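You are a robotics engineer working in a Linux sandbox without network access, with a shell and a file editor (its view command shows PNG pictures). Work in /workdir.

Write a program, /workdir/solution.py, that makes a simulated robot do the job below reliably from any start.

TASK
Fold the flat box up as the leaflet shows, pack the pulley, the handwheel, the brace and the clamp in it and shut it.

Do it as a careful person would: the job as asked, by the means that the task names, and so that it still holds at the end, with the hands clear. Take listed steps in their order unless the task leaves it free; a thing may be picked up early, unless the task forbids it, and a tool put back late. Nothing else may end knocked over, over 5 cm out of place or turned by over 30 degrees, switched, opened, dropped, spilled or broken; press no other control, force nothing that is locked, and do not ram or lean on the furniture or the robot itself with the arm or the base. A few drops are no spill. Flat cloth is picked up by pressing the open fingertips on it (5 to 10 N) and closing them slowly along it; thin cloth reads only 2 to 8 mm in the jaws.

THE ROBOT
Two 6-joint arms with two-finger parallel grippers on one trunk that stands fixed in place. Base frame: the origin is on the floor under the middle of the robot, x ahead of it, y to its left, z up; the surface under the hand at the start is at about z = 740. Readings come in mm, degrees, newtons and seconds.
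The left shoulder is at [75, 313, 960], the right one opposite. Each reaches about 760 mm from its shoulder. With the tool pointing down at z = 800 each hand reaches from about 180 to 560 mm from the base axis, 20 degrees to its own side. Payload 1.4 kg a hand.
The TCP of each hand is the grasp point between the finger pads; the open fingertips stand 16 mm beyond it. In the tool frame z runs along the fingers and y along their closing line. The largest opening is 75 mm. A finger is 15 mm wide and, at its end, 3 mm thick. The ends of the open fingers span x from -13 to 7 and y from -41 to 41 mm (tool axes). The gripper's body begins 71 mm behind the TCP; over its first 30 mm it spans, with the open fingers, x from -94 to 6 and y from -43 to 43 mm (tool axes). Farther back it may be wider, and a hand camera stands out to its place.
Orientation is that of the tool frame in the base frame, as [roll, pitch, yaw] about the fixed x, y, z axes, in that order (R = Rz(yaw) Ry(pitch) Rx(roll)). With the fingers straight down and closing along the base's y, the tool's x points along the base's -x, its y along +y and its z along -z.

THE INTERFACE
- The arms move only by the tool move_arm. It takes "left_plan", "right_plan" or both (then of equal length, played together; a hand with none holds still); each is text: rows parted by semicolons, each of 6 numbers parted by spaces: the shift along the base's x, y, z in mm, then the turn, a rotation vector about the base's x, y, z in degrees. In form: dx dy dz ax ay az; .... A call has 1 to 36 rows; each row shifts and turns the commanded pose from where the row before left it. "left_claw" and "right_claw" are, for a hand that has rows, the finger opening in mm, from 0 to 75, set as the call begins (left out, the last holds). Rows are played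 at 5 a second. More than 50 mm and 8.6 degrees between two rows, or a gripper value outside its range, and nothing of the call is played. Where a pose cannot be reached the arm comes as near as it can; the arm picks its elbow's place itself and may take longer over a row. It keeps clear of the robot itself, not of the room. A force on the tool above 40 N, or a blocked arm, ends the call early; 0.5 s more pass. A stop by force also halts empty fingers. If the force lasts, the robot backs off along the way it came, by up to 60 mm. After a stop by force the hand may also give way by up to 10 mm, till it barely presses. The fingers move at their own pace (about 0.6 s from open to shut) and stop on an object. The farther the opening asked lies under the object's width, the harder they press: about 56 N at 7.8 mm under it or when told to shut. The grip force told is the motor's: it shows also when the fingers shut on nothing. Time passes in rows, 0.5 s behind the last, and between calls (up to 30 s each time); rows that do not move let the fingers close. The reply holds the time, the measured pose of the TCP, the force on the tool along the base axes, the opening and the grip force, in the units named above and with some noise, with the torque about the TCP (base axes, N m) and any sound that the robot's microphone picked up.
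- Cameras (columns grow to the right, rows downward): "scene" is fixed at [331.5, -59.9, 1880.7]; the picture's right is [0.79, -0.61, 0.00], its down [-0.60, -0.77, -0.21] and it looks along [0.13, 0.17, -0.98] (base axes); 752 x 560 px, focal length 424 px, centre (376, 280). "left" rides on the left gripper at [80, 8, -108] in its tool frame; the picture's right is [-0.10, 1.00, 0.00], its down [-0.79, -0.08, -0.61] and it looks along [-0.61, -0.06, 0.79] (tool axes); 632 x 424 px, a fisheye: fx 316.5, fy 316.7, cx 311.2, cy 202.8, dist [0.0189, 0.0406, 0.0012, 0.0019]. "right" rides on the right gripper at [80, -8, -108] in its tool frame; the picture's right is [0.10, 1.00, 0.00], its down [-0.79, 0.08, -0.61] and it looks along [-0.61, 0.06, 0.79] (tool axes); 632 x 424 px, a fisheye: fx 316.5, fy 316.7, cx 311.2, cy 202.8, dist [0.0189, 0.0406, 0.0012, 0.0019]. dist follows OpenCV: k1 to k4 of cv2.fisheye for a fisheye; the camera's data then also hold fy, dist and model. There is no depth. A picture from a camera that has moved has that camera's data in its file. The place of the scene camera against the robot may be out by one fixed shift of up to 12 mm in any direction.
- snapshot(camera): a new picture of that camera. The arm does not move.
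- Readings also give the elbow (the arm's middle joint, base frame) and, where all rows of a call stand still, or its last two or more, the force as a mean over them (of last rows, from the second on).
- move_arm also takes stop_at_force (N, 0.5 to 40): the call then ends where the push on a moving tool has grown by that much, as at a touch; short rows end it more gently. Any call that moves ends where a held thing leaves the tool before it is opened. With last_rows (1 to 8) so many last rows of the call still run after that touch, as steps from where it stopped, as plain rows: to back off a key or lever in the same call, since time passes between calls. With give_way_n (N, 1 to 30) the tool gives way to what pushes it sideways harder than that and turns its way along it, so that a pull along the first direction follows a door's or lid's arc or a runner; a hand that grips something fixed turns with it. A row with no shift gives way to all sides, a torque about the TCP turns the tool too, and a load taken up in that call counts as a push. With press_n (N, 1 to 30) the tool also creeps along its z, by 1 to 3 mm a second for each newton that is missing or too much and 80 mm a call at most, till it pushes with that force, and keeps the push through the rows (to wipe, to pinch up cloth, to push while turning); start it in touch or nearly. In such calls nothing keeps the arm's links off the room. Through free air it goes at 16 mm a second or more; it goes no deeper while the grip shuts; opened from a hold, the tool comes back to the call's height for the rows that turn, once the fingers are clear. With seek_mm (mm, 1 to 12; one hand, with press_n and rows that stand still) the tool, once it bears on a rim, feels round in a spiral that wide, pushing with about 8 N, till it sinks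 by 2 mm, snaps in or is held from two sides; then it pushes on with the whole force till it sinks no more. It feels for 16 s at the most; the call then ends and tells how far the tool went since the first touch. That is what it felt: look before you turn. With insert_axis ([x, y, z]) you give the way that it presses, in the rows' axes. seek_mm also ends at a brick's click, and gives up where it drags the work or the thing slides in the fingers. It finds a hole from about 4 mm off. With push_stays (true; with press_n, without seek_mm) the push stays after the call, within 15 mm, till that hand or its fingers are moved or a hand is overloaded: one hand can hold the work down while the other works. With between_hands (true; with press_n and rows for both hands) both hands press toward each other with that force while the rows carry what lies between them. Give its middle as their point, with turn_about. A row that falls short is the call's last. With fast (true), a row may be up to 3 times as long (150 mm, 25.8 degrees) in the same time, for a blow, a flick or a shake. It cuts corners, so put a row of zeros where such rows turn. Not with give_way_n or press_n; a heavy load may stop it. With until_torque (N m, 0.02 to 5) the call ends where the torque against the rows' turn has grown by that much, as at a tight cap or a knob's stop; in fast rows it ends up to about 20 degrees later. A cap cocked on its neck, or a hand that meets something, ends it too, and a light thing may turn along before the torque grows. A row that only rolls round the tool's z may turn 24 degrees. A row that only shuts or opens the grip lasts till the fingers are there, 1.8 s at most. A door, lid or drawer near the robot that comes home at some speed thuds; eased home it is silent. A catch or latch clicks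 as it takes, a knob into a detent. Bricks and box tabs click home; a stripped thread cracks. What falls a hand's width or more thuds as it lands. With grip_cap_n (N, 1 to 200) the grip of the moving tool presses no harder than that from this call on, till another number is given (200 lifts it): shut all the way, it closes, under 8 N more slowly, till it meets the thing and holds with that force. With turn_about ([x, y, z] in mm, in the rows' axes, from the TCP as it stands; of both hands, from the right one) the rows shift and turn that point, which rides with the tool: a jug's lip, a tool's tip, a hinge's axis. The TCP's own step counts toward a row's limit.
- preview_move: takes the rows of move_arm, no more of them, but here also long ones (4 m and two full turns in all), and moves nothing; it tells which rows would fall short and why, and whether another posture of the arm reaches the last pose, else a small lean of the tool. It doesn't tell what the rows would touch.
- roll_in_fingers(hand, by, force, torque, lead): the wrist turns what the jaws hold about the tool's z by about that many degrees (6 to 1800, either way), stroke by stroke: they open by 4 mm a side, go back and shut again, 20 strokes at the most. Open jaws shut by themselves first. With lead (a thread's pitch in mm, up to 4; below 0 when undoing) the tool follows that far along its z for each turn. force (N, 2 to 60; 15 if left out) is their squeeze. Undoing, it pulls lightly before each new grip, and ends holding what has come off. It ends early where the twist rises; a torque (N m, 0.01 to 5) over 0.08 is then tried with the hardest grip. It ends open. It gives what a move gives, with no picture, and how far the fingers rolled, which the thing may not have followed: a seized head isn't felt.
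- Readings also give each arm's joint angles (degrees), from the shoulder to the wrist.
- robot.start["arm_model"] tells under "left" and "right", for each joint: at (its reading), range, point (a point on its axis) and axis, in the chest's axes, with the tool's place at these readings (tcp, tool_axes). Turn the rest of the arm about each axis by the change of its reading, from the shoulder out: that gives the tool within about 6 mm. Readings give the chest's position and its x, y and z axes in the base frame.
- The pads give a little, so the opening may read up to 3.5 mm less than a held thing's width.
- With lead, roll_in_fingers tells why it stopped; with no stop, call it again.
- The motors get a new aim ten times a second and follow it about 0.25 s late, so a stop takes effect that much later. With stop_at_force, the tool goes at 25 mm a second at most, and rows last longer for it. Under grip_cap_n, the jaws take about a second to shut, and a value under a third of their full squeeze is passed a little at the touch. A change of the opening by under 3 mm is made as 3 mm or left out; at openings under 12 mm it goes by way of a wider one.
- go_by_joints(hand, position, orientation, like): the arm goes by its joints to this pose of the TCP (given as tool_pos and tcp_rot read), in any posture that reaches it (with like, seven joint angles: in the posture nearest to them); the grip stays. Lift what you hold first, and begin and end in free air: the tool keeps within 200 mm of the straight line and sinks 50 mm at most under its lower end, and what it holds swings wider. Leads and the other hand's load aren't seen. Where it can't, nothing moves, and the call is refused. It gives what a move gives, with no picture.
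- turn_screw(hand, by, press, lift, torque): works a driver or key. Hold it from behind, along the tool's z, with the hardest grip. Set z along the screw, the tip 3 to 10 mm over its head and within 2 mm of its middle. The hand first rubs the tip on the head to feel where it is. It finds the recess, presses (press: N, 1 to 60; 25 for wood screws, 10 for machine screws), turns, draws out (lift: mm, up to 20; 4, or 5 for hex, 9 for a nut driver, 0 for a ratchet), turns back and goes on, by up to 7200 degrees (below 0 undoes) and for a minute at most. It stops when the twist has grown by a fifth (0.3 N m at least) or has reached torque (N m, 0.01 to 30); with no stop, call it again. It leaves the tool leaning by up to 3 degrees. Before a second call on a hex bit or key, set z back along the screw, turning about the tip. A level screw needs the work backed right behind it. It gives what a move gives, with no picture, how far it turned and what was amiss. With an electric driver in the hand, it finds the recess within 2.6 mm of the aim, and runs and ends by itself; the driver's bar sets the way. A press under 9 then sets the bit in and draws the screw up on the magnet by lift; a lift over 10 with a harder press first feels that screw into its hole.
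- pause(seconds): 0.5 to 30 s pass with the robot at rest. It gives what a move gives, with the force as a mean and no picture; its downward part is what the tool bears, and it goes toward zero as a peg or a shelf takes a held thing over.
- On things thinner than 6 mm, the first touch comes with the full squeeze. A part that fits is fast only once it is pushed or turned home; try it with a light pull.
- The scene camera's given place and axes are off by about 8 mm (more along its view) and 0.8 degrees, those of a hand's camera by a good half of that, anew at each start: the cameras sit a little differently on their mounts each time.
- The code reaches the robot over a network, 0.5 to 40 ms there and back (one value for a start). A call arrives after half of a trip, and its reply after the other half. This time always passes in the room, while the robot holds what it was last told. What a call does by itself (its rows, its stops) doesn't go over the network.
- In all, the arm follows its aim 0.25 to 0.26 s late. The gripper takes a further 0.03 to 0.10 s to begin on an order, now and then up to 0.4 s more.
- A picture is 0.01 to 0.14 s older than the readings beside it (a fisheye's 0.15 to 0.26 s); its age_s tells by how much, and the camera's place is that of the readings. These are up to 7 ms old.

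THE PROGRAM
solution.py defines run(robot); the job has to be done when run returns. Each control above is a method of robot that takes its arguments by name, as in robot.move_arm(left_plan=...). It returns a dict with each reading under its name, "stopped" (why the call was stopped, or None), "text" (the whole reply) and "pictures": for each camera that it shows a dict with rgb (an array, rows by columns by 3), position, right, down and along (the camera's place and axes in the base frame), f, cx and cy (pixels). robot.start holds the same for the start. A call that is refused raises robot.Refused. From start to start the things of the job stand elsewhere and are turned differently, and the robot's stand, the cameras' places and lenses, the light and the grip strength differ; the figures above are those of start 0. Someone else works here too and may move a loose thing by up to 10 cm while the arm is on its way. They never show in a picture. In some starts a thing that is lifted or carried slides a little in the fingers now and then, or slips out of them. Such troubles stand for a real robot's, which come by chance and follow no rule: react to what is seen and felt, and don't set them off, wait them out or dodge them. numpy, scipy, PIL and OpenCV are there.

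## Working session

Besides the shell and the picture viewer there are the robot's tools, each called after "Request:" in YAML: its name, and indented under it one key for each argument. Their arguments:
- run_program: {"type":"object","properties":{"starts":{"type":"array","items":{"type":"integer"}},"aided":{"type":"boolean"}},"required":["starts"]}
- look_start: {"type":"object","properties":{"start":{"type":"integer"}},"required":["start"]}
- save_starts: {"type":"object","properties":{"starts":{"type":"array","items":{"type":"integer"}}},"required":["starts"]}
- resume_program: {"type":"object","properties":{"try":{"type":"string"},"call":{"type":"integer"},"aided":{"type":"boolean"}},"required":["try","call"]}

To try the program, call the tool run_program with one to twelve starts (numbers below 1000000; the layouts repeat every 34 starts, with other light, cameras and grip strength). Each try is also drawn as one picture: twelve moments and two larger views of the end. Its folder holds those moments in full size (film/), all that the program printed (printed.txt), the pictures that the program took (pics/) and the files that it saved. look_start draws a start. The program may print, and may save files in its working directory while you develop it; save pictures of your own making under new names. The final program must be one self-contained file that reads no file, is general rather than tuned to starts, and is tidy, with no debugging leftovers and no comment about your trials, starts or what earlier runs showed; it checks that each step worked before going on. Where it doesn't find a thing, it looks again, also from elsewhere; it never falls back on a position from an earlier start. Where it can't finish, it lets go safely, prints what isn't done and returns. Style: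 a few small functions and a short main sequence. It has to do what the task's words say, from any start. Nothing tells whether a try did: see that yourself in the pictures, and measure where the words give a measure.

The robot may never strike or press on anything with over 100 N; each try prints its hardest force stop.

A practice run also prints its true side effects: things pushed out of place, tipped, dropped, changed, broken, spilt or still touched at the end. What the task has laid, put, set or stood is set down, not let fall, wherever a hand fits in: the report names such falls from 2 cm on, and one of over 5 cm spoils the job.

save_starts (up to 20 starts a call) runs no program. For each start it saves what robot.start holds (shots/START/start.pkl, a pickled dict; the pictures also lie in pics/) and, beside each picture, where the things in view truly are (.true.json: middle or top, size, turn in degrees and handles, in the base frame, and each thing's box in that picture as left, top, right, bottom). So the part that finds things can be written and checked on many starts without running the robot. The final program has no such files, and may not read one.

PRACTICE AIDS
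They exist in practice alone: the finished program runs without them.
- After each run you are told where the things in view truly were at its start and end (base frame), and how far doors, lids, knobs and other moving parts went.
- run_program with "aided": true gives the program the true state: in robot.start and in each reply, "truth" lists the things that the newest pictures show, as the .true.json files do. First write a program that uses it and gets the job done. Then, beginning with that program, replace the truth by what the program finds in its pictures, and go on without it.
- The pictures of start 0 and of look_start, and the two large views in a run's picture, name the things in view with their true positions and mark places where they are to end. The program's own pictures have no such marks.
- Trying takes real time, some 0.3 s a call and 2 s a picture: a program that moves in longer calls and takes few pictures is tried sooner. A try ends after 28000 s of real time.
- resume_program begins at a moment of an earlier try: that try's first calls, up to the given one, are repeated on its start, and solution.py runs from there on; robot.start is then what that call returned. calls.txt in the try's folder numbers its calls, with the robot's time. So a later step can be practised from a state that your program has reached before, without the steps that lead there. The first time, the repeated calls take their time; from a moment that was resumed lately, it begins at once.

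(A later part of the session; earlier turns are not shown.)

```bash
cd /workdir && cat src/c_vision.py src/d_hands.py
```

```text
# ---------------------------------------------------------------- pictures

MOUNT = {hand: (np.array([79.8, 7.8 * m, -107.7]),
                Rotation.from_matrix([[-0.0974 * m, 0.9952, 0], [-0.787, -0.077 * m, -0.6121],
                                      [-0.6092, -0.0596 * m, 0.7908]]).as_matrix()) for hand, m in SIDE.items()}
FINGERTIP = np.array([5.8, 1.7, 16.0])  # the corner of a fingertip that tops it in the hand camera's picture


class Picture:
    """A picture with its lens, and what in it is card (+1), bare table (-1) or neither (0)."""

    def __init__(self, name, data, white=None):
        self.name, self.data = name, data
        self.place = np.array(data['position'], float)
        self.axes = Rotation.from_matrix([data['right'], data['down'], data['along']]).as_matrix()
        rgb = data['rgb'].astype(np.float32)
        self.blue = cv2.GaussianBlur(rgb[..., 2], (0, 0), 0.6)
        log = np.log(cv2.GaussianBlur(rgb, (0, 0), 0.9) + 4)
        self.light = np.exp(log.mean(2))
        colour = np.dstack([log[..., 0] - log[..., 2], log[..., 1] - (log[..., 0] + log[..., 2]) / 2])
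        if white is None:
            bright = (self.light > np.percentile(self.light, 70)) & (np.abs(colour[..., 0] - 0.09) < 0.22)
            white = np.median(colour[bright], 0)
        self.white, self.colour = white, colour - white
        warm, green = self.colour[..., 0], self.colour[..., 1]
        card = (warm > 0.21) & (warm < 0.75) & (np.abs(green - 0.05) < 0.09) & (self.light > 22)
        self.kind = card.astype(np.float32) - ((warm <= 0.21) & (self.light > 62))
        if name != 'scene':
            self.kind[320:] = 0
            R = self.axes.T @ MOUNT[name][1]
            self.joints = ik(name, self.place - R @ MOUNT[name][0], R)[0]

    def pixels(self, v):
        """Pixels of points given in the camera's frame."""
        d = self.data
        if 'dist' not in d:
            return v[..., :2] / v[..., 2:] * d['f'] + [d['cx'] - 0.5, d['cy'] - 0.5]
        r = np.hypot(v[..., 0], v[..., 1]) + 1e-9
        a = np.minimum(np.arctan2(r, v[..., 2]), 1.55)
        a = a * (1 + sum(k * a ** (2 * i + 2) for i, k in enumerate(d['dist'])))
        return v[..., :2] * (a / r)[..., None] * [d['f'], d['fy']] + [d['cx'] - 0.5, d['cy'] - 0.5]

    def read(self, image, uv):
        return map_coordinates(image, [uv[..., 1], uv[..., 0]], order=1)

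    def drawn(self, outlines):
        """Mask of the panels, given the pixels of their rims."""
        mask = np.zeros(self.kind.shape, np.uint8)
        for uv in outlines:
            for name in PANELS:
                cv2.fillPoly(mask, [np.round(uv[OWNER == name] * 8).astype(np.int32)], 1, shift=3)
        return mask

    def card_edges(self, uv, outward, reach):
        """How far out from each point the nearest edge from card to table lies, and where one was found."""
        steps = np.arange(-reach.max() - 5, reach.max() + 5.5).round()
        kind = self.read(self.kind, uv[:, None] + outward[:, None] * steps[:, None])
        edge = (kind[:, :-7] > 0.5) & (kind[:, 2:-5] > 0.5) & (kind[:, 5:-2] < -0.5) & (kind[:, 7:] < -0.5)
        middle = steps[:-7] + 3.5
        cost = np.where(edge & (np.abs(middle) <= reach[:, None]), np.abs(middle), np.inf)
        found, rough = np.isfinite(cost.min(1)), middle[cost.argmin(1)]
        fine = rough[:, None] + np.arange(-4, 4.1, 0.5)
        blue = self.read(self.blue, uv[:, None] + outward[:, None] * fine[..., None])
        rise = blue[:, 2:] - blue[:, :-2]
        rows, k = np.arange(len(uv)), rise[:, 1:-1].argmax(1) + 1
        a, b, c = rise[rows, k - 1], rise[rows, k], rise[rows, k + 1]
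        shift = fine[rows, k + 1] + 0.25 * np.clip((a - c) / np.minimum(a - 2 * b + c, -1e-6), -2, 2)
        return shift, found & (b > 3)

    def fingertip(self, near):
        """The top of the dark finger that ends near a pixel, or None where its background is dark too."""
        u, v = np.round(near).astype(int) - [30, 28]
        patch = cv2.resize(self.data['rgb'][v:v + 68, u:u + 60].max(2).astype(np.float32), None, fx=4, fy=4)
        patch = cv2.GaussianBlur(patch, (0, 0), 2)
        level = (np.median(patch[:60]) + np.percentile(patch[-40:], 15)) / 2
        for _ in range(2):
            count, labels, stats, _ = cv2.connectedComponentsWithStats((patch < level).astype(np.uint8))
            if count < 2:
                return None
            finger = labels == 1 + stats[1:, 4].argmax()
            top, widths = finger.any(1).argmax(), finger.sum(1)
            if not (14 < top < 210 and widths[top + 16] < 46 and 52 < widths[top + 60] < 92):
                return None
            middle = np.nonzero(finger[top:top + 8])[1].mean()
            level = (patch[top - 12, int(middle)] + patch[top + 20, int(middle)]) / 2
        return np.array([u + (middle + 0.5) / 4 - 0.5, v + top / 4 - 0.5])


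# ---------------------------------------------------------------- what is known of box, cameras and arms

PLACE, ANGLES, SCENE = np.arange(3), np.arange(3, 3 + len(FOLDS)), np.arange(17, 23)
ARM = {'left': np.arange(23, 49), 'right': np.arange(49, 75)}  # joint offsets, foot and lengths, camera mount, play
PLAY = np.array([0.12, 0.1, 0.15, 0.3, 0.3, 0.4])
AGREES = 0.55  # the share of the box's outline that a picture has to bear out


class Belief:
    """One Kalman filter over the box's place and folds and the errors of cameras and arms."""

    def __init__(self):
        arm = np.r_[0.6, 0.8, 1, 2.5, 2, 2.5, 4, 3, 3, 0.25, 0.25, 1.5, 2, 1.5, 4, 4, 6, 0.4, 0.4, 0.4, PLAY]
        self.x = np.zeros(75)
        self.P = np.diag(np.r_[15, 15, 3, [0.3] * len(FOLDS), 10, 10, 12, 0.8, 0.8, 0.8, arm, arm] ** 2)
        self.joints, self.white, self.made = {}, {}, (None, None)

    @property
    def box(self):
        if not np.array_equal(self.made[0], self.x[:17]):
            self.made = self.x[:17].copy(), Box(self.x[:17])
        return self.made[1]

    def loosen(self, which, spread):
        self.P[which, which] += np.square(spread)

    def expect(self, folds, spread):
        """Take it that these folds now stand at about these angles."""
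        for name, angle in folds.items():
            i = ANGLES[FOLDS.index(name)]
            self.P[i], self.P[:, i] = 0, 0
            self.x[i], self.P[i, i] = angle, spread ** 2

    def true_pose(self, hand, q, x=None):
        e = (self.x if x is None else x)[ARM[hand]]
        return fk(hand, q + e[:6] + e[20:], e[6:14])

    def camera(self, pic, x=None):
        """Place and axes of the camera that took a picture."""
        x = self.x if x is None else x
        if pic.name == 'scene':
            return pic.place + x[SCENE[:3]], turned(x[SCENE[3:]]) @ pic.axes
        p, R = self.true_pose(pic.name, pic.joints, x)
        e, (place, axes) = x[ARM[pic.name][14:20]], MOUNT[pic.name]
        return p + R @ (place + e[:3]), turned(e[3:]) @ axes @ R.T

    def project(self, pic, points):
        place, axes = self.camera(pic)
        return pic.pixels((points - place) @ axes.T)

    def picture(self, name, data):
        pic = Picture(name, data, self.white.get(name))
        self.white[name] = pic.white
        if name != 'scene':
            keep = np.exp(-np.abs(pic.joints - self.joints.get(name, pic.joints)).max() / 25) * 0.95
            play, self.joints[name] = ARM[name][20:], pic.joints
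            self.x[play] *= keep
            self.P[play] *= keep
            self.P[:, play] *= keep
            self.loosen(play, PLAY * np.sqrt(1 - keep ** 2))
        return pic

    def outline(self, pic, x):
        """The box's outline in a picture: pixels, outward normals, and how each point moves with the state."""
        box, (place, axes) = Box(x[:17]), self.camera(pic, x)
        points, ways, normals = box.rims()

        def seen(p):
            return pic.pixels((p - place) @ axes.T)
        faces = seen(points + 1.5 * normals), seen(points - 1.5 * normals)
        mask = pic.drawn(faces).astype(np.float32)
        along = seen(points + 0.5 * ways) - seen(points - 0.5 * ways)
        across = along[:, ::-1] * [1, -1] / (np.linalg.norm(along, axis=1)[:, None] + 1e-9)
        index, outward = np.tile(np.arange(len(points)), 2), np.r_[across, -across]
        upper = (((faces[0] - faces[1])[index] * outward).sum(1) > 0)[:, None]
        uv = np.where(upper, faces[0][index], faces[1][index])
        free = sum(pic.read(mask, uv + k * outward) for k in (2, 4, 7)) < 0.3
        size = (632, 318) if pic.name != 'scene' else pic.kind.shape[::-1]
        free &= (uv > 6).all(1) & (uv < np.subtract(size, 6)).all(1)
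        index, outward, uv = index[free], outward[free], uv[free]
        points = points[index] + np.where(upper[free], 1.5, -1.5) * normals[index]
        slope = np.stack([((seen(points + 0.1 * e) - uv) * outward).sum(1) * 10 for e in np.eye(3)], 1)
        H = np.zeros((len(uv), len(x)))
        H[:, :2] = slope[:, :2]
        H[:, 2] = np.radians((np.cross(Z, points - box.centre) * slope).sum(1))
        for i, name in zip(ANGLES, FOLDS):
            point, axis = box.hinges[name]
            H[:, i] = np.radians((np.cross(axis, points - point) * slope).sum(1)) * MOVES_WITH[name][index]
        for i in SCENE if pic.name == 'scene' else ARM[pic.name]:
            place2, axes2 = self.camera(pic, x + 0.01 * np.eye(len(x))[i])
            H[:, i] = (((points - place2) @ axes2.T @ axes + place - points) * slope).sum(1) * 100
        return uv, outward, H

    def fit(self, pic):
        """Take in a picture's outline of the box if it agrees; gives the share of the outline that does."""
        x, known = self.x, np.linalg.inv(self.P)
        for shrink in (1, 1, 0.6, 0.35, 0.2, 0.1, 0.05, 0, 0):
            uv, outward, H = self.outline(pic, x)
            if len(uv) < 12:
                return 0.0
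            reach = np.clip(3 * shrink * np.sqrt(np.einsum('ij,jk,ik->i', H, self.P, H, optimize=True)), 3.5, 70)
            shift, found = pic.card_edges(uv, outward, reach)
            if found.sum() < 12:
                return 0.0
            A, r, scale = H[found], shift[found], np.maximum(reach[found] / 6, 0.6)
            step = np.zeros(len(x))
            for k in range(4):
                weight = 1 / (1 + ((r - A @ step) / (scale * (3 if k == 0 else 1))) ** 2) / (2.5 * scale) ** 2
                information = known + (A.T * weight) @ A
                step = np.linalg.solve(information, A.T @ (weight * r) - known @ (x - self.x))
            x = x + step
        inside, outside, blue_in, blue_out = (pic.read(layer, uv + k * outward)
                                              for layer in (pic.kind, pic.blue) for k in (-3, 4))
        telling = (inside != 0) & (outside != 0) & ((inside < 0) | (outside > 0) | (blue_out > blue_in + 12))
        good = (np.abs(r - A @ step) < 1.5).sum()
        share = good / max(telling.sum(), good, 22)
        if share > AGREES:
            self.x, self.P = x, np.linalg.inv(information)
        return share

    def fit_fingertips(self, pic, width):
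        """Take in where a hand's camera sees its own fingertips; gives how many it saw."""
        mount, count = ARM[pic.name][14:20], 0
        for finger in (1, -1):
            def seen(e):
                tip = (FINGERTIP + width / 2 * Y) * [1, finger, 1]
                return pic.pixels(turned(e[3:]) @ MOUNT[pic.name][1] @ (tip - MOUNT[pic.name][0] - e[:3]))
            e = self.x[mount]
            found = pic.fingertip(seen(e))
            if found is not None:
                H = np.zeros((2, len(self.x)))
                H[:, mount] = np.array([seen(e + 0.01 * k) - seen(e) for k in np.eye(6)]).T * 100
                S, miss = H @ self.P @ H.T + np.eye(2), found - seen(e)
                if miss @ np.linalg.solve(S, miss) < 20:
                    gain = self.P @ H.T @ np.linalg.inv(S)
                    self.x, self.P, count = self.x + gain @ miss, self.P - gain @ H @ self.P, count + 1
        return count

    def from_above(self, pic, image, height=3.0):
        """A picture's layer laid out on the table: 4 mm cells, rows along x from 0, columns along y from -800."""
        xs, ys = np.meshgrid(np.arange(0, 1000, 4.0), np.arange(-800, 600, 4.0), indexing='ij')
        uv = self.project(pic, np.dstack([xs, ys, np.full_like(xs, TABLE + height)])).astype(np.float32)
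        return cv2.remap(image, uv[..., 0], uv[..., 1], cv2.INTER_LINEAR)

    def search(self, pics, turns):
        """Set the box's place to where, among these turns, its shape covers the most card in the pictures."""
        kind = np.clip(sum(self.from_above(pic, pic.kind) for pic in pics), -1, 1)
        kind, best = np.pad(kind, 90), (-np.inf,)
        for yaw in turns:
            box = Box(np.r_[self.x[:2], yaw, self.x[ANGLES]])
            points, eye = box.rims()[0], self.camera(pics[0])[0]
            points = eye + (points - eye) * (eye[2] - TABLE - 3) / (eye[2] - points[:, 2:])
            shape = np.zeros((181, 181), np.uint8)
            for name in PANELS:
                cv2.fillPoly(shape, [np.round((points - box.centre)[OWNER == name][:, 1::-1] / 4 + 90).astype(np.int32)], 1)
            pattern = 2 * shape.astype(np.float32) - cv2.dilate(shape, np.ones((9, 9), np.uint8))
            _, score, _, (j, i) = cv2.minMaxLoc(cv2.matchTemplate(kind, pattern, cv2.TM_CCORR))
            best = max(best, (score / shape.sum(), 4 * i, 4 * j - 800, yaw))
        self.P[PLACE], self.P[:, PLACE] = 0, 0
        self.x[PLACE] = best[1:]
        self.loosen(PLACE, [20, 20, 3])
        return best[0]

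    def search_fold(self, pic, name, angles):
        """Set a fold to the angle, of these, at which the box's shape agrees best with a picture."""
        def score(angle):
            x = self.x[:17].copy()
            x[ANGLES[FOLDS.index(name)]] = angle
            points, _, normals = Box(x).rims()
            mask = pic.drawn([self.project(pic, points + k * normals) for k in (1.5, -1.5)])
            return pic.kind[mask > 0].sum() - 0.5 * abs(angle - self.box.fold[name])
        self.expect({name: max(angles, key=score)}, 6)

    def match(self, pic, folds):
        """Takes in a picture, doubting ever more of what was believed; tells whether it shows the box.

        folds: the angles that some folds may have come to.
        """
        before, fits = (self.x.copy(), self.P.copy()), []
        any_fold = {name: angle + np.arange(-45, 46, 5) for name, angle in self.box.fold.items()}
        for spread, sought, doubt in ((0.5, folds, 0), (6, folds, 0.04), (None, folds, 0.08), (3, any_fold | folds, 0.2)):
            self.x, self.P = map(np.copy, before)
            if spread:
                self.loosen(PLACE, [spread, spread, spread / 4])
            else:
                self.search([pic], self.box.yaw + np.arange(-40, 41, 2))
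            for _ in range(2 if sought else 1):
                for name, angles in sought.items():
                    self.search_fold(pic, name, angles)
                share = self.fit(pic)
            fits.append((share - doubt, self.x, self.P))
            share, x, P = max(fits, key=lambda fit: fit[0])
            if share > (0.8 if spread else AGREES):
                break
        self.x, self.P = (x, P) if share > AGREES else before
        self.told = '%.2f/%s' % (share, spread)  # dev
        return share > AGREES



# ---------------------------------------------------------------- moving and looking

class Touch(NamedTuple):
    """A fingertip's place, the tool's axes and its push, in the box frame."""
    point: tuple
    R: np.ndarray
    force: tuple = (0, 0, 0)
    finger: float = 0.0  # where that tip is on the closing line
    spill: float = 0.0  # how far from it, along that line, the push acts

    def by(self, shift):
        return self._replace(point=np.add(self.point, shift))

    def pushing(self, *force):
        return self._replace(force=force)


class Plane:
    """Touches in an upright plane through a point of the box frame; the fingers close along its way."""

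    def __init__(self, origin, way, flip, lean):
        self.origin, self.way = np.array([*origin, 0.0]), np.array([*way, 0.0])
        self.R = rot(self.way, lean) @ upright(np.degrees(np.arctan2(way[1], way[0])) - 90 * flip)
        self.flip = flip

    def __call__(self, x, z, pitch, finger=0.0, force=(0, 0), spill=0.0):
        """x, finger and the force's first part count along the way; at a positive pitch the tips point that way."""
        return Touch(self.origin + x * self.way + (z - 0.5) * Z, rot(np.cross(self.way, Z), pitch) @ self.R,
                     force[0] * self.way + force[1] * Z, self.flip * finger, self.flip * spill)

    def tip(self, job, hand, finger):
        place = job.tip(hand, self.flip * finger) - self.origin
        return place @ self.way, place[2]


GIVE = 0.11  # mm per N that the fingers yield unseen by the motors
SLACK = np.array([0.25, 0.3, 0.35, 0.35, 0.35, 0.4])  # how far friction keeps each joint behind its aim


class Job:
    """The robot, the pose last asked of each hand, and what is believed of the box."""

    def __init__(self, robot):
        self.robot, self.now, self.belief = robot, dict(robot.start), Belief()
        self.aim = {hand: self.reading(hand) for hand in SIDE}
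        self.parts, self.places, self.edge, self.room, self.clicks = {}, {}, None, np.inf, 0

    @property
    def box(self):
        return self.belief.box

    def reading(self, hand):
        return (np.array(self.now[hand + '_tool_pos'], float),
                Rotation.from_euler('xyz', self.now[hand + '_tcp_rot'], degrees=True).as_matrix())

    def width(self, hand):
        return self.now[hand + '_gripper_width']

    def grip(self, hand):
        return self.now[hand + '_grip_force']

    def push(self, hand):
        return -self.box.R.T @ self.now[hand + '_contact_force']

    def tip(self, hand, finger=0.0):
        """Where a fingertip is, in the box frame."""
        p, R = self.belief.true_pose(hand, ik(hand, *self.reading(hand))[0])
        return self.box.R.T @ (p + R @ [0, finger, 16] - self.box.centre)

    def command(self, hand, touch):
        """The pose to ask for so that the soft arm ends at a touch."""
        box, finger = self.box, np.array([0, touch.finger, 16])
        force, R = box.R @ touch.force, box.R @ touch.R
        p = box(*touch.point) + GIVE * force - R @ finger
        ask = p, R
        for _ in range(2):
            got = self.belief.true_pose(hand, ik(hand, *ask)[0])
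            ask = ask[0] + p - got[0], R @ got[1].T @ ask[1]
        if not force.any():
            return ask
        q = ik(hand, *ask)[0]
        bent = fk(hand, q + np.degrees(jacobian(hand, q, finger + touch.spill * Y).T @ force / JOINT_STIFFNESS))
        return bent[0] + ask[0] - fk(hand, q)[0], bent[1]

    def margin(self, hand, touches):
        return min(leeway(hand, *self.command(hand, touch)) for touch in touches)

    def choose(self, hand, options, touches, enough=6):
        """The first of the options whose touches are well within reach, or else the nearest to that."""
        best = (-np.inf, None)
        for option in options:
            best = max(best, (self.margin(hand, touches(*option)), option), key=lambda pair: pair[0])
            if best[0] >= enough:
                break
        trace_choice(self, hand, best)  # dev
        return best[1]

    def plane(self, hand, touches):
        """The plane along the box's middle, from front to back, leaned so that a hand reaches some touches."""
        options = [((0, 0), (0, 1), -1, lean) for lean in (0, 10, 20, 30, 40)]
        return Plane(*self.choose(hand, options, lambda *option: touches(Plane(*option))))

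    def play(self, ways, step, turn, hold, **settings):
        """Takes the hands through poses; tells whether they got to the end."""
        rows, leads_to = {hand: [] for hand in ways}, []
        for k in range(max(map(len, ways.values()))):
            legs = {}
            for hand, way in ways.items():
                (p0, R0), (p, R) = self.aim[hand], way[min(k, len(way) - 1)]
                legs[hand], self.aim[hand] = np.r_[p - p0, rotvec(R @ R0.T)], (p, R)
            n = 1 + int(max(max(np.linalg.norm(d[:3]) / step, np.linalg.norm(d[3:]) / turn) for d in legs.values()))
            leads_to += [k] * n
            for hand, leg in legs.items():
                rows[hand] += [' '.join(f'{v:.3f}' for v in leg / n)] * n
        leads_to += leads_to[-1:] * hold
        for i in range(0, len(leads_to), 36):
            plans = {h + '_plan': '; '.join((rows[h] + ['0 0 0 0 0 0'] * hold)[i:i + 36]) for h in ways}
            self.now.update(self.robot.move_arm(**plans, **settings))
            self.clicks += self.now['text'].count('click')
            trace_move(self, ways)  # dev
            stopped, wanted = self.now['stopped'], dict(self.aim)
            if stopped or 'out of reach' in self.now['text']:
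                self.aim.update({h: self.reading(h) for h in (SIDE if stopped else ways)})
                slipped = re.search(r'row (\d+).*left the tool', stopped or '')
                if not slipped:
                    return False
                k = leads_to[min(i + int(slipped[1]), len(leads_to)) - 1]
                return self.play({h: ways.get(h, [])[k:] or [wanted[h]] for h in SIDE}, step, turn, hold, **settings)
        return True

    def move(self, hand, touches, claw=None, cap=200, step=10, turn=8, hold=0, other=None):
        """Takes a hand through touches, and with it the other hand through its own."""
        ways = {hand: [self.command(hand, touch) for touch in touches]}
        if other:
            ways[OTHER[hand]] = [self.command(OTHER[hand], touch) for touch in other]
        grip = {} if claw is None else {hand + '_claw': float(np.clip(claw, 0, 75)), 'grip_cap_n': cap}
        done = self.play(ways, step, turn, hold, **grip)
        need(not self.now['stopped'], 'a hand has met something')
        return done

    def feel(self, hand, touch):
        """Sets the fingertips down lightly; tells how much higher than a touch they find what is there."""
        for z in (5, 2, -1, -4):
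            self.move(hand, [touch.by((z + 3) * Z), touch.by(z * Z).pushing(0, 0, -6)], step=8)
            if self.push(hand)[2] < -8:
                break
        return (self.tip(hand, touch.finger) - 0.06 * self.push(hand) - touch.point)[2]

    def wait(self, seconds):
        self.now.update(self.robot.pause(seconds=seconds))

    def fly(self, hand, pose, claw=None, height=120):
        """Takes a hand up, by its joints across, and down to a pose in free air."""
        def rise(p, R):
            lift = max(TABLE + height - p[2], 0)
            return [np.clip(ik(hand, p + k * lift * Z, R)[0], LOW + 3, HIGH - 3) for k in ((0.5, 1) if lift else (0,))]
        grip = {} if claw is None else {hand + '_claw': claw, 'grip_cap_n': 200}
        if hand == 'right':
            height = max(height, self.box.rims()[0][:, 2].max() - TABLE + 60)
        for _ in range(2):
            up, down = rise(*self.aim[hand]), rise(*pose)[::-1]
            across = np.linspace(up[-1], down[0], int(np.abs(down[0] - up[-1]).max() / 7) + 2)[1:-1]
            way = [*(fk(hand, q) for q in up), *(kept_clear(hand, *fk(hand, q)) for q in across),
                   *(fk(hand, q) for q in down), pose]
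            if self.play({hand: way}, 48, 8.4, 1, **grip):
                q = ik(hand, *self.reading(hand))[0]
                self.aim[hand] = fk(hand, q + np.clip(ik(hand, *pose)[0] - q, -SLACK, SLACK))
                return
            need(not self.now['stopped'], f'the {hand} hand has met something')
            if np.linalg.norm(self.aim[hand][0] - pose[0]) < 20:
                return
        raise Failed(f'the {hand} hand does not get through')

    def hover(self, hand, touch, claw=None, height=120):
        self.fly(hand, self.command(hand, touch), claw, height)

    def home(self, hand, height=120):
        place = np.array([250, 500.0 * SIDE[hand], 940])
        if np.linalg.norm(self.aim[hand][0] - place) > 30:
            self.fly(hand, (place, upright(30 * SIDE[hand])), height=height)

    def picture(self, camera):
        return self.belief.picture(camera, self.robot.snapshot(camera=camera)['pictures'][camera])

    def look(self, camera, folds=None):
        """Brings the belief up to date from a new picture, and gives that."""
        pic = self.picture(camera)
        seen = self.belief.match(pic, folds or {})
        trace_look(self, camera + ' ' + self.belief.told)  # dev
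        need(seen, 'the box is not as expected')
        return pic

    def approach(self, hand, touch, claw, height=120):
        """Brings a hand to a touch in free air and makes sure from there where the box is."""
        for _ in range(3):
            self.hover(hand, touch, claw, height)
            before = self.box(*touch.point)
            self.look(hand)
            shift = np.linalg.norm(self.box(*touch.point) - before)
            need(shift < 35, 'the box has been moved')
            if shift < 12:
                return

    def spot(self, place):
        """A place on the table in the box frame."""
        return self.box.R.T @ ([*place, TABLE] - self.box.centre)

    def riding(self, touch, pose):
        """Where a touch on the box comes to when the box is brought to a pose."""
        R = rot(Z, pose[2] - self.box.yaw)
        return Touch(self.spot(pose[:2]) + R @ touch.point, R @ touch.R)

    def heading(self, hand, spot):
        """The direction from an arm's foot to a spot, in the box frame."""
        x, y = spot - self.spot((60, 300 * SIDE[hand]))[:2]
        return np.degrees(np.arctan2(y, x))

    def view(self, hand, target, ways, height=130, lean=0):
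        """A touch from which the hand's camera looks at a spot of the box frame, along one of these directions."""
        outward = rot(Z, self.heading(hand, target)) @ X

        def poses(tilt, way):
            point = [*target, height] - 90 * rot(Z, way) @ X - 2 * tilt * outward
            return [Touch(point, rot(np.cross(outward, Z), tilt) @ rot(outward, lean) @ upright(way))]
        return poses(*self.choose(hand, product((0, 10, -10, 20, 35, 50), ways), poses, 9))[0]
```

```bash
cd /workdir && cat src/e_table.py src/f_survey.py src/g_crease.py
```

```text
# ---------------------------------------------------------------- what lies on the table

PARTS = {'pulley': (1.27, 0.0), 'handwheel': (-0.86, 0.41), 'brace': (-0.58, -0.46), 'clamp': (1.23, 0.40)}
PART_TOP, TRAY_SIZE = 22.0, 170.0


def cells(points):
    """Columns and rows of base-frame points in a view from above."""
    return np.round((np.asarray(points)[..., 1::-1] + [800, 0]) / 4).astype(np.int32)


def coloured_like(pic, part):
    """Which pixels of a picture have a part's colour, strong or pale."""
    colour = np.array(PARTS[part]) * [1, 2]
    seen = pic.colour * [1, 2]
    strength = seen @ colour / (colour @ colour)
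    off = np.linalg.norm(seen - strength[..., None] * colour, axis=2)
    return ((strength > 0.5) & (off < 0.1 + 0.25 * strength) & (pic.light > 18)).astype(np.float32)


def spots_of(belief, pic, part):
    """Middles of the patches in a picture that have a part's colour and size."""
    mask = (belief.from_above(pic, coloured_like(pic, part), PART_TOP - 4) > 0.4).astype(np.uint8)
    mask = cv2.morphologyEx(mask, cv2.MORPH_CLOSE, np.ones((4, 4), np.uint8), anchor=(1, 1))
    _, _, stats, middles = cv2.connectedComponentsWithStats(mask)
    return [np.array([4 * v, 4 * u - 800]) for (u, v), (_, _, w, h, area) in zip(middles, stats)
            if area > 15 and 6 < max(w, h) < 21]


def parts_in(belief, pic):
    """The places of the four parts if a picture shows them together, else None."""
    groups = np.array(list(product(*(spots_of(belief, pic, part) for part in PARTS))))
    if len(groups):
        spread = np.linalg.norm(groups - groups.mean(1, keepdims=True), axis=2).max(1)
        if spread.min() < 130:
            return dict(zip(PARTS, groups[spread.argmin()]))
    return None


def front_edge(belief, pics):
    """The x at which the bright table top begins."""
    light = np.hstack([belief.from_above(pic, np.where(pic.kind > 0, 0, pic.light), 0)[:, 75:275] for pic in pics])
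    with np.errstate(all='ignore'):
        rise = np.where((light[6:] > 62) & (light[:-6] > 5), np.log(light[6:] / light[:-6]), np.nan)[:85]
    steep = np.array([(row > 0.2).sum() / max(np.isfinite(row).sum(), 40) for row in rise])
    return 4.0 * np.nonzero(steep >= 0.8 * min(steep.max(), 0.7))[0].max() + 4


def coloured_cells(belief, pic):
    """The cells in which a picture shows neither table nor card, but something of strong colour."""
    warm, green = pic.colour[..., 0], pic.colour[..., 1]
    odd = ((warm > 0.85) | (warm < -0.4) | (np.abs(green) > 0.25)) & (pic.light > 20)
    odd = belief.from_above(pic, odd.astype(np.float32), 10) > 0.6
    return cv2.morphologyEx(odd.astype(np.uint8), cv2.MORPH_OPEN, np.ones((3, 3), np.uint8))


def clutter_in(belief, pics, parts):
    """Cells that coloured things, the parts' tray or the robot's stand take up."""
    clutter = np.max([coloured_cells(belief, pic) for pic in pics], 0)
    middle, _, turn = cv2.minAreaRect(cells(list(parts.values())))
    corners = cv2.boxPoints((middle, (TRAY_SIZE / 4, TRAY_SIZE / 4), turn))
    return cv2.fillPoly(cv2.circle(clutter, (200, 0), 22, 1, -1), [corners.round().astype(np.int32)], 1)


# ---------------------------------------------------------------- finding things and sliding the blank

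MIDDLE = np.array([0, 70.0, 0])  # of the flat blank
PRESS, PULL = 7, 6  # the fingertips' push onto the card, and along it


def lookouts(job, hand):
    """Pictures of the table: the scene camera's, and then those of a hand's camera from several places."""
    job.home('right')
    job.home('left')
    yield job.picture('scene')
    for heading in SIDE[hand] * np.array([-20, -50, 12]):
        job.fly(hand, ([60, 300 * SIDE[hand], 1000] + 245 * rot(Z, heading) @ X, upright(heading)), 75, 220)
        yield job.picture(hand)


def find_box(job):
    """Finds the box anew, wherever it is; gives the picture that shows it."""
    for pic in lookouts(job, 'right'):
        score = job.belief.search([pic], range(0, 360, 3))
        trace(job, 'search', pic.name, round(score, 2))  # dev
        if score > (0.75 if pic.name == 'scene' else 0.4) and job.belief.match(pic, {}):
            trace_look(job, pic.name + ' ' + job.belief.told)  # dev
            return pic
    raise Failed('the box is not to be seen')


def calibrate(job, hand, target):
    """Shows a hand's camera the box from several sides, which tells the errors of arm and camera."""
    pics = []
    for turn, lean in ((0, 0), (-65, -18), (65, 18)):
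        way = job.heading(hand, target)
        job.hover(hand, job.view(hand, target, (way + turn, way + turn / 2), 150, lean), 75)
        pics.append(job.picture(hand))
        job.belief.fit_fingertips(pics[-1], job.width(hand))
        need(job.belief.fit(pics[-1]) > AGREES, 'the box is not as expected')
        trace_look(job, hand)  # dev
    return pics


def find_parts(job):
    for pic in lookouts(job, 'left'):
        parts = parts_in(job.belief, pic)
        if parts:
            return parts
    raise Failed('the parts are not to be seen')


def map_room(job, pics):
    """Adds what these pictures show to the map of how far each place is from the nearest thing."""
    clutter = clutter_in(job.belief, pics, job.parts)
    room = cv2.distanceTransform(1 - clutter, cv2.DIST_L2, 5) - cv2.distanceTransform(clutter, cv2.DIST_L2, 5)
    job.room = np.minimum(job.room, 4 * room)
    cv2.imwrite('map.png', np.maximum(job.belief.from_above(pics[0], pics[0].data['rgb'])[..., ::-1], (job.room < 0)[..., None] * np.uint8([255, 0, 0]))[::-1, ::-1])  # dev


def survey(job):
    """Finds the box, the parts, the table's edge and whatever is in the way."""
    find_box(job)
    close_ups = calibrate(job, 'right', MIDDLE[:2])
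    job.home('right')
    overviews = [job.belief.picture('scene', job.robot.start['pictures']['scene']), job.picture('scene')]
    job.belief.fit(overviews[0])
    job.edge, job.parts = front_edge(job.belief, overviews), find_parts(job)
    map_room(job, overviews + close_ups)
    trace(job, 'edge', job.edge, 'parts', np.mean(list(job.parts.values()), 0))  # dev


def calibrate_left(job):
    job.home('right')
    calibrate(job, 'left', (0, -80))


def footprint(job, extra=()):
    """Points of the box that lie low, and extra ones, in the box frame."""
    points = (job.box.rims()[0][::3] - job.box.centre) @ job.box.R
    return np.array([*points[points[:, 2] < 25, :2], *extra])


def placed(poses, points):
    """Where points of the box lie, as x + iy, for poses (x, y, yaw) of it."""
    return poses[..., :1] + 1j * poses[..., 1:2] + np.exp(1j * np.radians(poses[..., 2:])) * (points @ [1, 1j])


def room_at(job, spots):
    return map_coordinates(job.room, [spots.real / 4, (spots.imag + 800) / 4], order=1, mode='nearest')


def crowding(job, poses, points, gap=12):
    """For poses of the box, how much nearer than a gap these points of it come to what else is there."""
    return (np.maximum(gap - room_at(job, placed(poses, points)), 0) ** 2).sum(-1)


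class Place(NamedTuple):
    """Where the box is wanted, so that both arms reach what they work on."""
    x: float
    y: float
    yaw: float
    inset: float  # how far inside the table's edge it has to be
    extra: tuple = ()  # more points of the box frame that need room
    give: tuple = (0, 1, 0)  # how x, y and yaw go together where it has to keep clear of something


def free_pose(job, place):
    """The free pose that is nearest to a wanted place."""
    aside = np.arange(-240, 121, 4)
    poses = place[:3] + np.outer(aside, place.give)
    poses[:, 0] = np.maximum(poses[:, 0], job.edge + place.inset)
    return poses[(5 * crowding(job, poses, footprint(job, place.extra)) + aside ** 2 / 4).argmin()]


def room_to_turn(job, goal):
    """The shift that gives the blank room to turn about its middle on its way to a goal."""
    here, points = job.belief.x[PLACE], footprint(job)
    turns = np.array([[*((rot(Z, here[2]) - rot(Z, here[2] + angle)) @ MIDDLE)[:2], angle]
                      for angle in np.linspace(0, wrap(goal[2] - here[2]), 12)])
    least_x = max(job.edge + 40, 248) + min(1.1 * abs(turns[-1, 2]), 70)

    def cost(shift):
        poses = here + [*shift, 0] + turns
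        x, y = job.box(*MIDDLE)[:2] + shift
        unfit = max(least_x - x, np.hypot(x - 60, y - 300) - 655, np.hypot(x - 60, y + 300) - 510, 0)
        rest = np.array([*(goal - poses[-1])[:2], 0])
        way = np.r_[np.linspace(here, poses[0], 5)[1:-1], poses, np.linspace(poses[-1], poses[-1] + rest, 4)[1:]]
        return (2 * crowding(job, way, points, 40).mean() + 3 * unfit ** 2
                + np.abs(shift).sum() + 200 * any(shift) + np.abs(rest).sum() / 2)
    return min(product(range(-240, 121, 20), range(-200, 241, 40)), key=cost)


def stroke(job, ways, claw):
    """Presses the card down with the fingertips and draws it along a way, with one hand or both."""
    for hand, way in ways.items():
        (job.approach if hand == 'right' else job.hover)(hand, way[0].by(35 * Z), claw)
    poses = {}
    for hand, way in ways.items():
        job.move(hand, [way[0].by(5 * Z)])
        steps = np.diff([touch.point for touch in way], axis=0)
        pulls = PULL * steps / np.linalg.norm(steps, axis=1, keepdims=True)
        touches = [way[0]] * 5 + [touch.pushing(*pull) for touch, pull in zip(way, [pulls[0], *pulls])] + [way[-1]]
        poses[hand] = [job.command(hand, touch.by(5 * Z)) for touch in touches]
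    job.play(poses, 8, 8, 0, press_n=PRESS, insert_axis=[0, 0, -1])
    trace(job, job.now['text'][:400].replace('\n', ' | ') if job.now['stopped'] else '')  # dev
    job.aim.update({hand: job.reading(hand) for hand in ways})
    job.play({hand: [(job.aim[hand][0] + 60 * Z, job.aim[hand][1])] for hand in ways}, 12, 8, 0)


def spin(job, turn):
    """Turns the blank about its middle, with the fingertips of the hands on either side of that."""
    def way(hand, lean):
        half = np.sign(turn) * min(0.55 * abs(turn) + 3.5, 33)  # the fingertips slip and give a little
        arc = np.linspace(-half, half, 6) + 88 - job.box.yaw
        spots = [MIDDLE + 3 * Z + 122 * SIDE[hand] * rot(Z, angle) @ X for angle in arc]
        return [Touch(spot, rot(Z, job.heading(hand, spot[:2])) @ rot(Y, -lean) @ DOWN) for spot in spots]
    job.home('right')
    stroke(job, {hand: way(*job.choose(hand, product([hand], (10, 0, 20, -12, 30, -24, 43)), way, 10)) for hand in SIDE}, 0)
    job.home('left')
    find_box(job)


def drag(job, shift):
    """Shifts the blank, with both fingertips of the right hand on its floor."""
    shift = job.box.R.T @ [*shift, 0]

    def way(spot, lean, angle, flip):
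        touch = Plane(spot, (rot(Z, 90 + angle) @ shift)[:2] / np.linalg.norm(shift), flip, lean)(0, 3, 0)
        return [touch.by(k * shift) for k in (0, 0.5, 1)]
    spots = (0, 35), (-55, 35), (55, 35), (0, -40), (0, 180)
    options = product(spots, (0, 15, -15, 28, -28), (0, 30, -30, 60, -60), (1, -1))
    best = job.choose('right', options, lambda *option: [t.by(z * Z) for t in way(*option) for z in (0, 110)], 12)
    stroke(job, {'right': way(*best)}, 66)
    job.belief.x[PLACE] += job.box.R @ shift
    job.belief.loosen(PLACE, [8, 8, 4])
    job.hover('right', job.view('right', (0, 40), range(0, 360, 45)))
    job.look('right')


def brush_back(job, place, way):
    """Brushes a cloth back along a way, if it has come off its place on the table along with the blank."""
    heading = np.degrees(np.arctan2(way[1], way[0])) - job.box.yaw
    for rounds_left in (3, 2, 1, 0):
        job.hover('right', job.view('right', job.spot(place - 110 * way)[:2], heading + np.array([0, 30, -30])), 60)
        pic = job.look('right')
        strayed = np.argwhere(coloured_cells(job.belief, pic) * (job.room > 40)) * 4 - [0, 800]
        strayed = strayed[np.linalg.norm(strayed - (place - 70 * way), axis=1) < 120]
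        trace(job, 'strayed', len(strayed), len(strayed) and room_at(job, strayed @ [1, 1j]).max())  # dev
        if len(strayed) < 25 or not rounds_left:
            return map_room(job, [pic])
        start = strayed.mean(0) + way * (((strayed - strayed.mean(0)) @ way).min() - 25)
        end = start + way * (15 + room_at(job, strayed @ [1, 1j]).max())

        def touches(lean):
            R = rot(Z, heading) @ rot(Y, -lean) @ DOWN
            return [Touch(job.spot(at) + z * Z, R) for at, z in ((start, 60), (start, 8), (end, 8), (end - 25 * way, 70))]
        path = touches(*job.choose('right', product((15, 30, 0, 45)), touches))
        job.hover('right', path[0])
        job.move('right', path[1:], step=8)
        job.belief.loosen(PLACE, [10, 10, 3])


def pull_clear(job):
    """Draws the blank straight away from anything that touches it."""
    here, points = job.belief.x[PLACE], footprint(job)
    spots = placed(here, points)
    touched = spots[room_at(job, spots) < 6]

    def cost(shift):
        short = max(job.edge + 60, 280) - job.box(0, 35, 0)[0] - shift[0]
        return crowding(job, np.linspace(here, here + shift, 8), points, 50).mean() + 200 * max(short, 0)
    if len(touched):
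        shift = min((rot(Z, angle) @ X * 120 for angle in range(0, 360, 10)), key=cost)[:2]
        drag(job, shift)
        brush_back(job, np.array([touched.real.mean(), touched.imag.mean()]), -shift / 120)


def slide(job, goal):
    """Slides the flat blank on the table to a pose."""
    job.home('left')
    for _ in range(16):
        miss = goal - job.belief.x[PLACE]
        trace(job, 'slide', job.belief.x[PLACE], job.box(*MIDDLE)[:2], goal, job.robot.place())  # dev
        if abs(wrap(miss[2])) > 6:
            shift = room_to_turn(job, goal)
            if any(shift):
                drag(job, shift)
            else:
                spin(job, wrap(miss[2]))
        elif abs(miss[0]) > 12 or abs(miss[1]) > 20:
            drag(job, miss[:2])
        else:
            return
    raise Failed('the blank does not slide into place')


# ---------------------------------------------------------------- the side walls

WALL = 48.2  # from a side's hinge to its edge


def pin(job, x, y, force, width=75):
    """Presses the card down with both left fingertips, as near to a spot as they reach; gives the touch."""
    def pressed(nearer, heading):
        R = rot(Z, heading) @ rot(X, 43) @ upright(90)
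        return [Touch((x, y - nearer, 3.5), R, (0, -force / 7, -force)), Touch((x, y - nearer, 45) - 20 * R[:, 2], R)]
    touch, above = pressed(*job.choose('left', product(range(0, 121, 20), (0, 12, 24)), pressed))
    job.approach('left', above, width)
    job.move('left', [touch.pushing(0, 0, 0), touch])
    need(job.push('left')[2] < -0.4 * force, 'the hand does not hold the card down')
    return touch


def unpin(job, touch):
    job.move('left', [touch.pushing(0, 0, 0), Touch(touch.point - 40 * touch.R[:, 2] + 50 * Z, touch.R)], step=15)
    job.home('left')


def bite(job, at, steepest):
    """Prises the edge of a flat panel up with one finger while the other holds the card down; tells whether it did."""
    def pinned(pitch, width):
        return at(inner, level, pitch, -width / 2, (-7, -18))

    def let_go():
        job.move('right', [at(inner, 3, 0, -33, (0, -6)), at(inner, 3, 0, -37.5), at(inner + 2, 22, -4, -37.5)], 75, step=8)
    gap, pitch = 3.5, -4
    for _ in range(4):
        outer, inner = WALL + gap, WALL + gap - 75
        job.move('right', [at(outer, 15, pitch, 37.5), at(outer, 4, pitch, 37.5), at(outer, 0, pitch, 37.5, (0, -2))]
                 + [at(inner, 5.5, pitch, -37.5, (0, -force), 15.5) for force in (9, 16)], step=6)
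        before = at.tip(job, 'right', 37.5)[0]
        level = 5.5 - np.clip((23 + job.push('right')[2]) / 4, -4, 2.5)
        job.move('right', [at(inner, level, pitch, -width / 2, (-1, -16), width / 2 - 26) for width in np.linspace(75, 68, 9)],
                 55, cap=10)
        if job.grip('right') > 4:
            break
        stuck = before - at.tip(job, 'right', job.width('right') / 2)[0] < 8
        pitch, gap = (pitch + 1.2, gap - 1) if stuck else (pitch - 1, gap + 2)
        let_go()
    else:
        return False
    inner, held = at.tip(job, 'right', -job.width('right') / 2)[0] + 1, 0
    for goal, squeeze in ((4, 7), (10, 10), (14, 6), (20, 9))[:4 if steepest > 14 else 3]:
        width = job.width('right')
        job.move('right', [pinned(pitch + (goal - pitch) * k, width - k) for k in (0.25, 0.5, 0.75, 1)], width - squeeze, cap=15)
        pitch, level = goal, level - np.clip((21 + job.push('right')[2]) / 5, -2, 2)
        held += job.grip('right') > 3
    let_go()
    return held >= 2


def on_panel(at, angle, outward, push):
    """The touch of the outer finger on the back of a panel that stands at this angle."""
    c, s = np.cos(np.radians(angle)), np.sin(np.radians(angle))
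    pitch = np.interp(angle, [45, 90, 120], [-outward, -min(outward, 5), 0])
    force = push * np.interp(angle, [120, 170], [-1, -0.2]), push * np.interp(angle, [105, 170], [0, -1])
    if angle < 90:
        deep = min(np.interp(angle, [45, 90], [11, 0.31 * WALL]), WALL * s - 1)
        return at(WALL * c + 1.5 + deep * np.tan(np.radians(pitch)), 1.5 + WALL * s - deep, pitch, 30, force)
    return at(0.69 * WALL * c + 1.5 * s, 1.5 + 0.69 * WALL * s - 1.5 * c, pitch, 30, force)


def felt_angle(job, at):
    """The angle of the panel that the outer finger pushes."""
    x, z = at.tip(job, 'right', job.width('right') / 2)
    if x > 0:
        return np.degrees(np.arccos(min((x - 1.5) / WALL, 1)))
    return np.degrees(np.arctan2(z - 1.5, x) - 3 / np.hypot(x, z))


def push_over(job, at, outward, angle, top=138):
    """Pushes a panel whose edge is off the table up and over to the top angle; gives the angle that it will keep."""
    push = 8
    beside = on_panel(at, angle, outward, 0)
    job.move('right', [at(WALL + 10, 20, -outward, 30), beside.by(7 * at.way), beside], 60, step=8)
    job.move('right', [on_panel(at, angle, outward, push)], step=5)
    for _ in range(12):
        goal = min(angle + 28, top)
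        angles = np.linspace(angle, goal, 4)[1:]
        job.move('right', [on_panel(at, a, outward, push) for a in angles], step=4, turn=4, hold=1)
        angle = felt_angle(job, at)
        trace(job, 'push', round(goal), round(push, 1), 'felt', round(angle), 'g', job.grip('right'), job.robot.changes(), job.robot.place())  # dev
        if angle > top - 4 or job.grip('right') < 0.5:
            break
        push = np.clip(push + np.clip((goal - angle) / 9, -4, 2), 4.5, 14)
    held = job.grip('right') > 0.5
    if held:
        job.wait(10)
    back = [on_panel(at, a, outward, 0) for a in np.linspace(angle, 0.5 * angle, 5)]
    job.move('right', back + [back[-1].by(60 * Z)], step=12)
    return 0.64 * (angle - 10) if held else 12


def measure_fold(job, name, hinge, way):
    """Looks at a panel from inside the box, which shows steep angles, and if it is low from above its hinge."""
    along = np.degrees(np.arctan2(way[1], way[0])) + np.array([90, -90])
    job.belief.loosen(PLACE, [3, 3, 2])
    for inside, claw in ((115, 0), (10, 75)):
        job.hover('right', job.view('right', hinge - inside * way, along), claw)
        job.look('right', {name: range(0, 125, 5)})
        if job.box.fold[name] > 65:
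            return


def fold_side(job, name):
    """Folds a flat side so far over that it springs back to nearly upright."""
    way = np.array(PANELS[name][2])
    hinge = 96.5 * way + [0, 45]

    def reach(outward, steepest, lean, flip):
        at = Plane(hinge, way, flip, lean)
        return [at(WALL - 71, 3, steepest, -30, (-7, -18)), at(WALL, 25, -outward, 30, (-8, 0)), at(-25, 15, 0, 30)]
    options = product((12, 8, 4, 0), (20, 14), -way[0] * np.array([18, 10, 0, -10]), (1, -1))
    outward, steepest, lean, flip = job.choose('right', options, reach, 4)
    at = Plane(hinge, way, flip, lean)
    for _ in range(4):
        angle = job.box.fold[name]
        if angle >= 76:
            return
        job.home('right')
        held = pin(job, -38 * way[0], -60, 22)
        job.approach('right', at(WALL + 10, 25 + angle / 2, -8, 37.5), 75)
        at.origin[2] += job.feel('right', at(WALL - 66, 4.2, 5, -37.5))
        trace(job, 'level', at.origin[2].round(1))  # dev
        job.move('right', [at(WALL + 10, 18, -4, 37.5)])
        if angle > 28 or all(bite(job, at, steepest) for _ in range(2)):
            job.belief.expect({name: push_over(job, at, outward, max(angle, 12))}, 8)
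        unpin(job, held)
        measure_fold(job, name, hinge, way)
        trace(job, name, round(job.box.fold[name]), 'truly', job.robot.folds().get(name))  # dev
    need(job.box.fold[name] >= 70, f'the {name} does not stay up')
```

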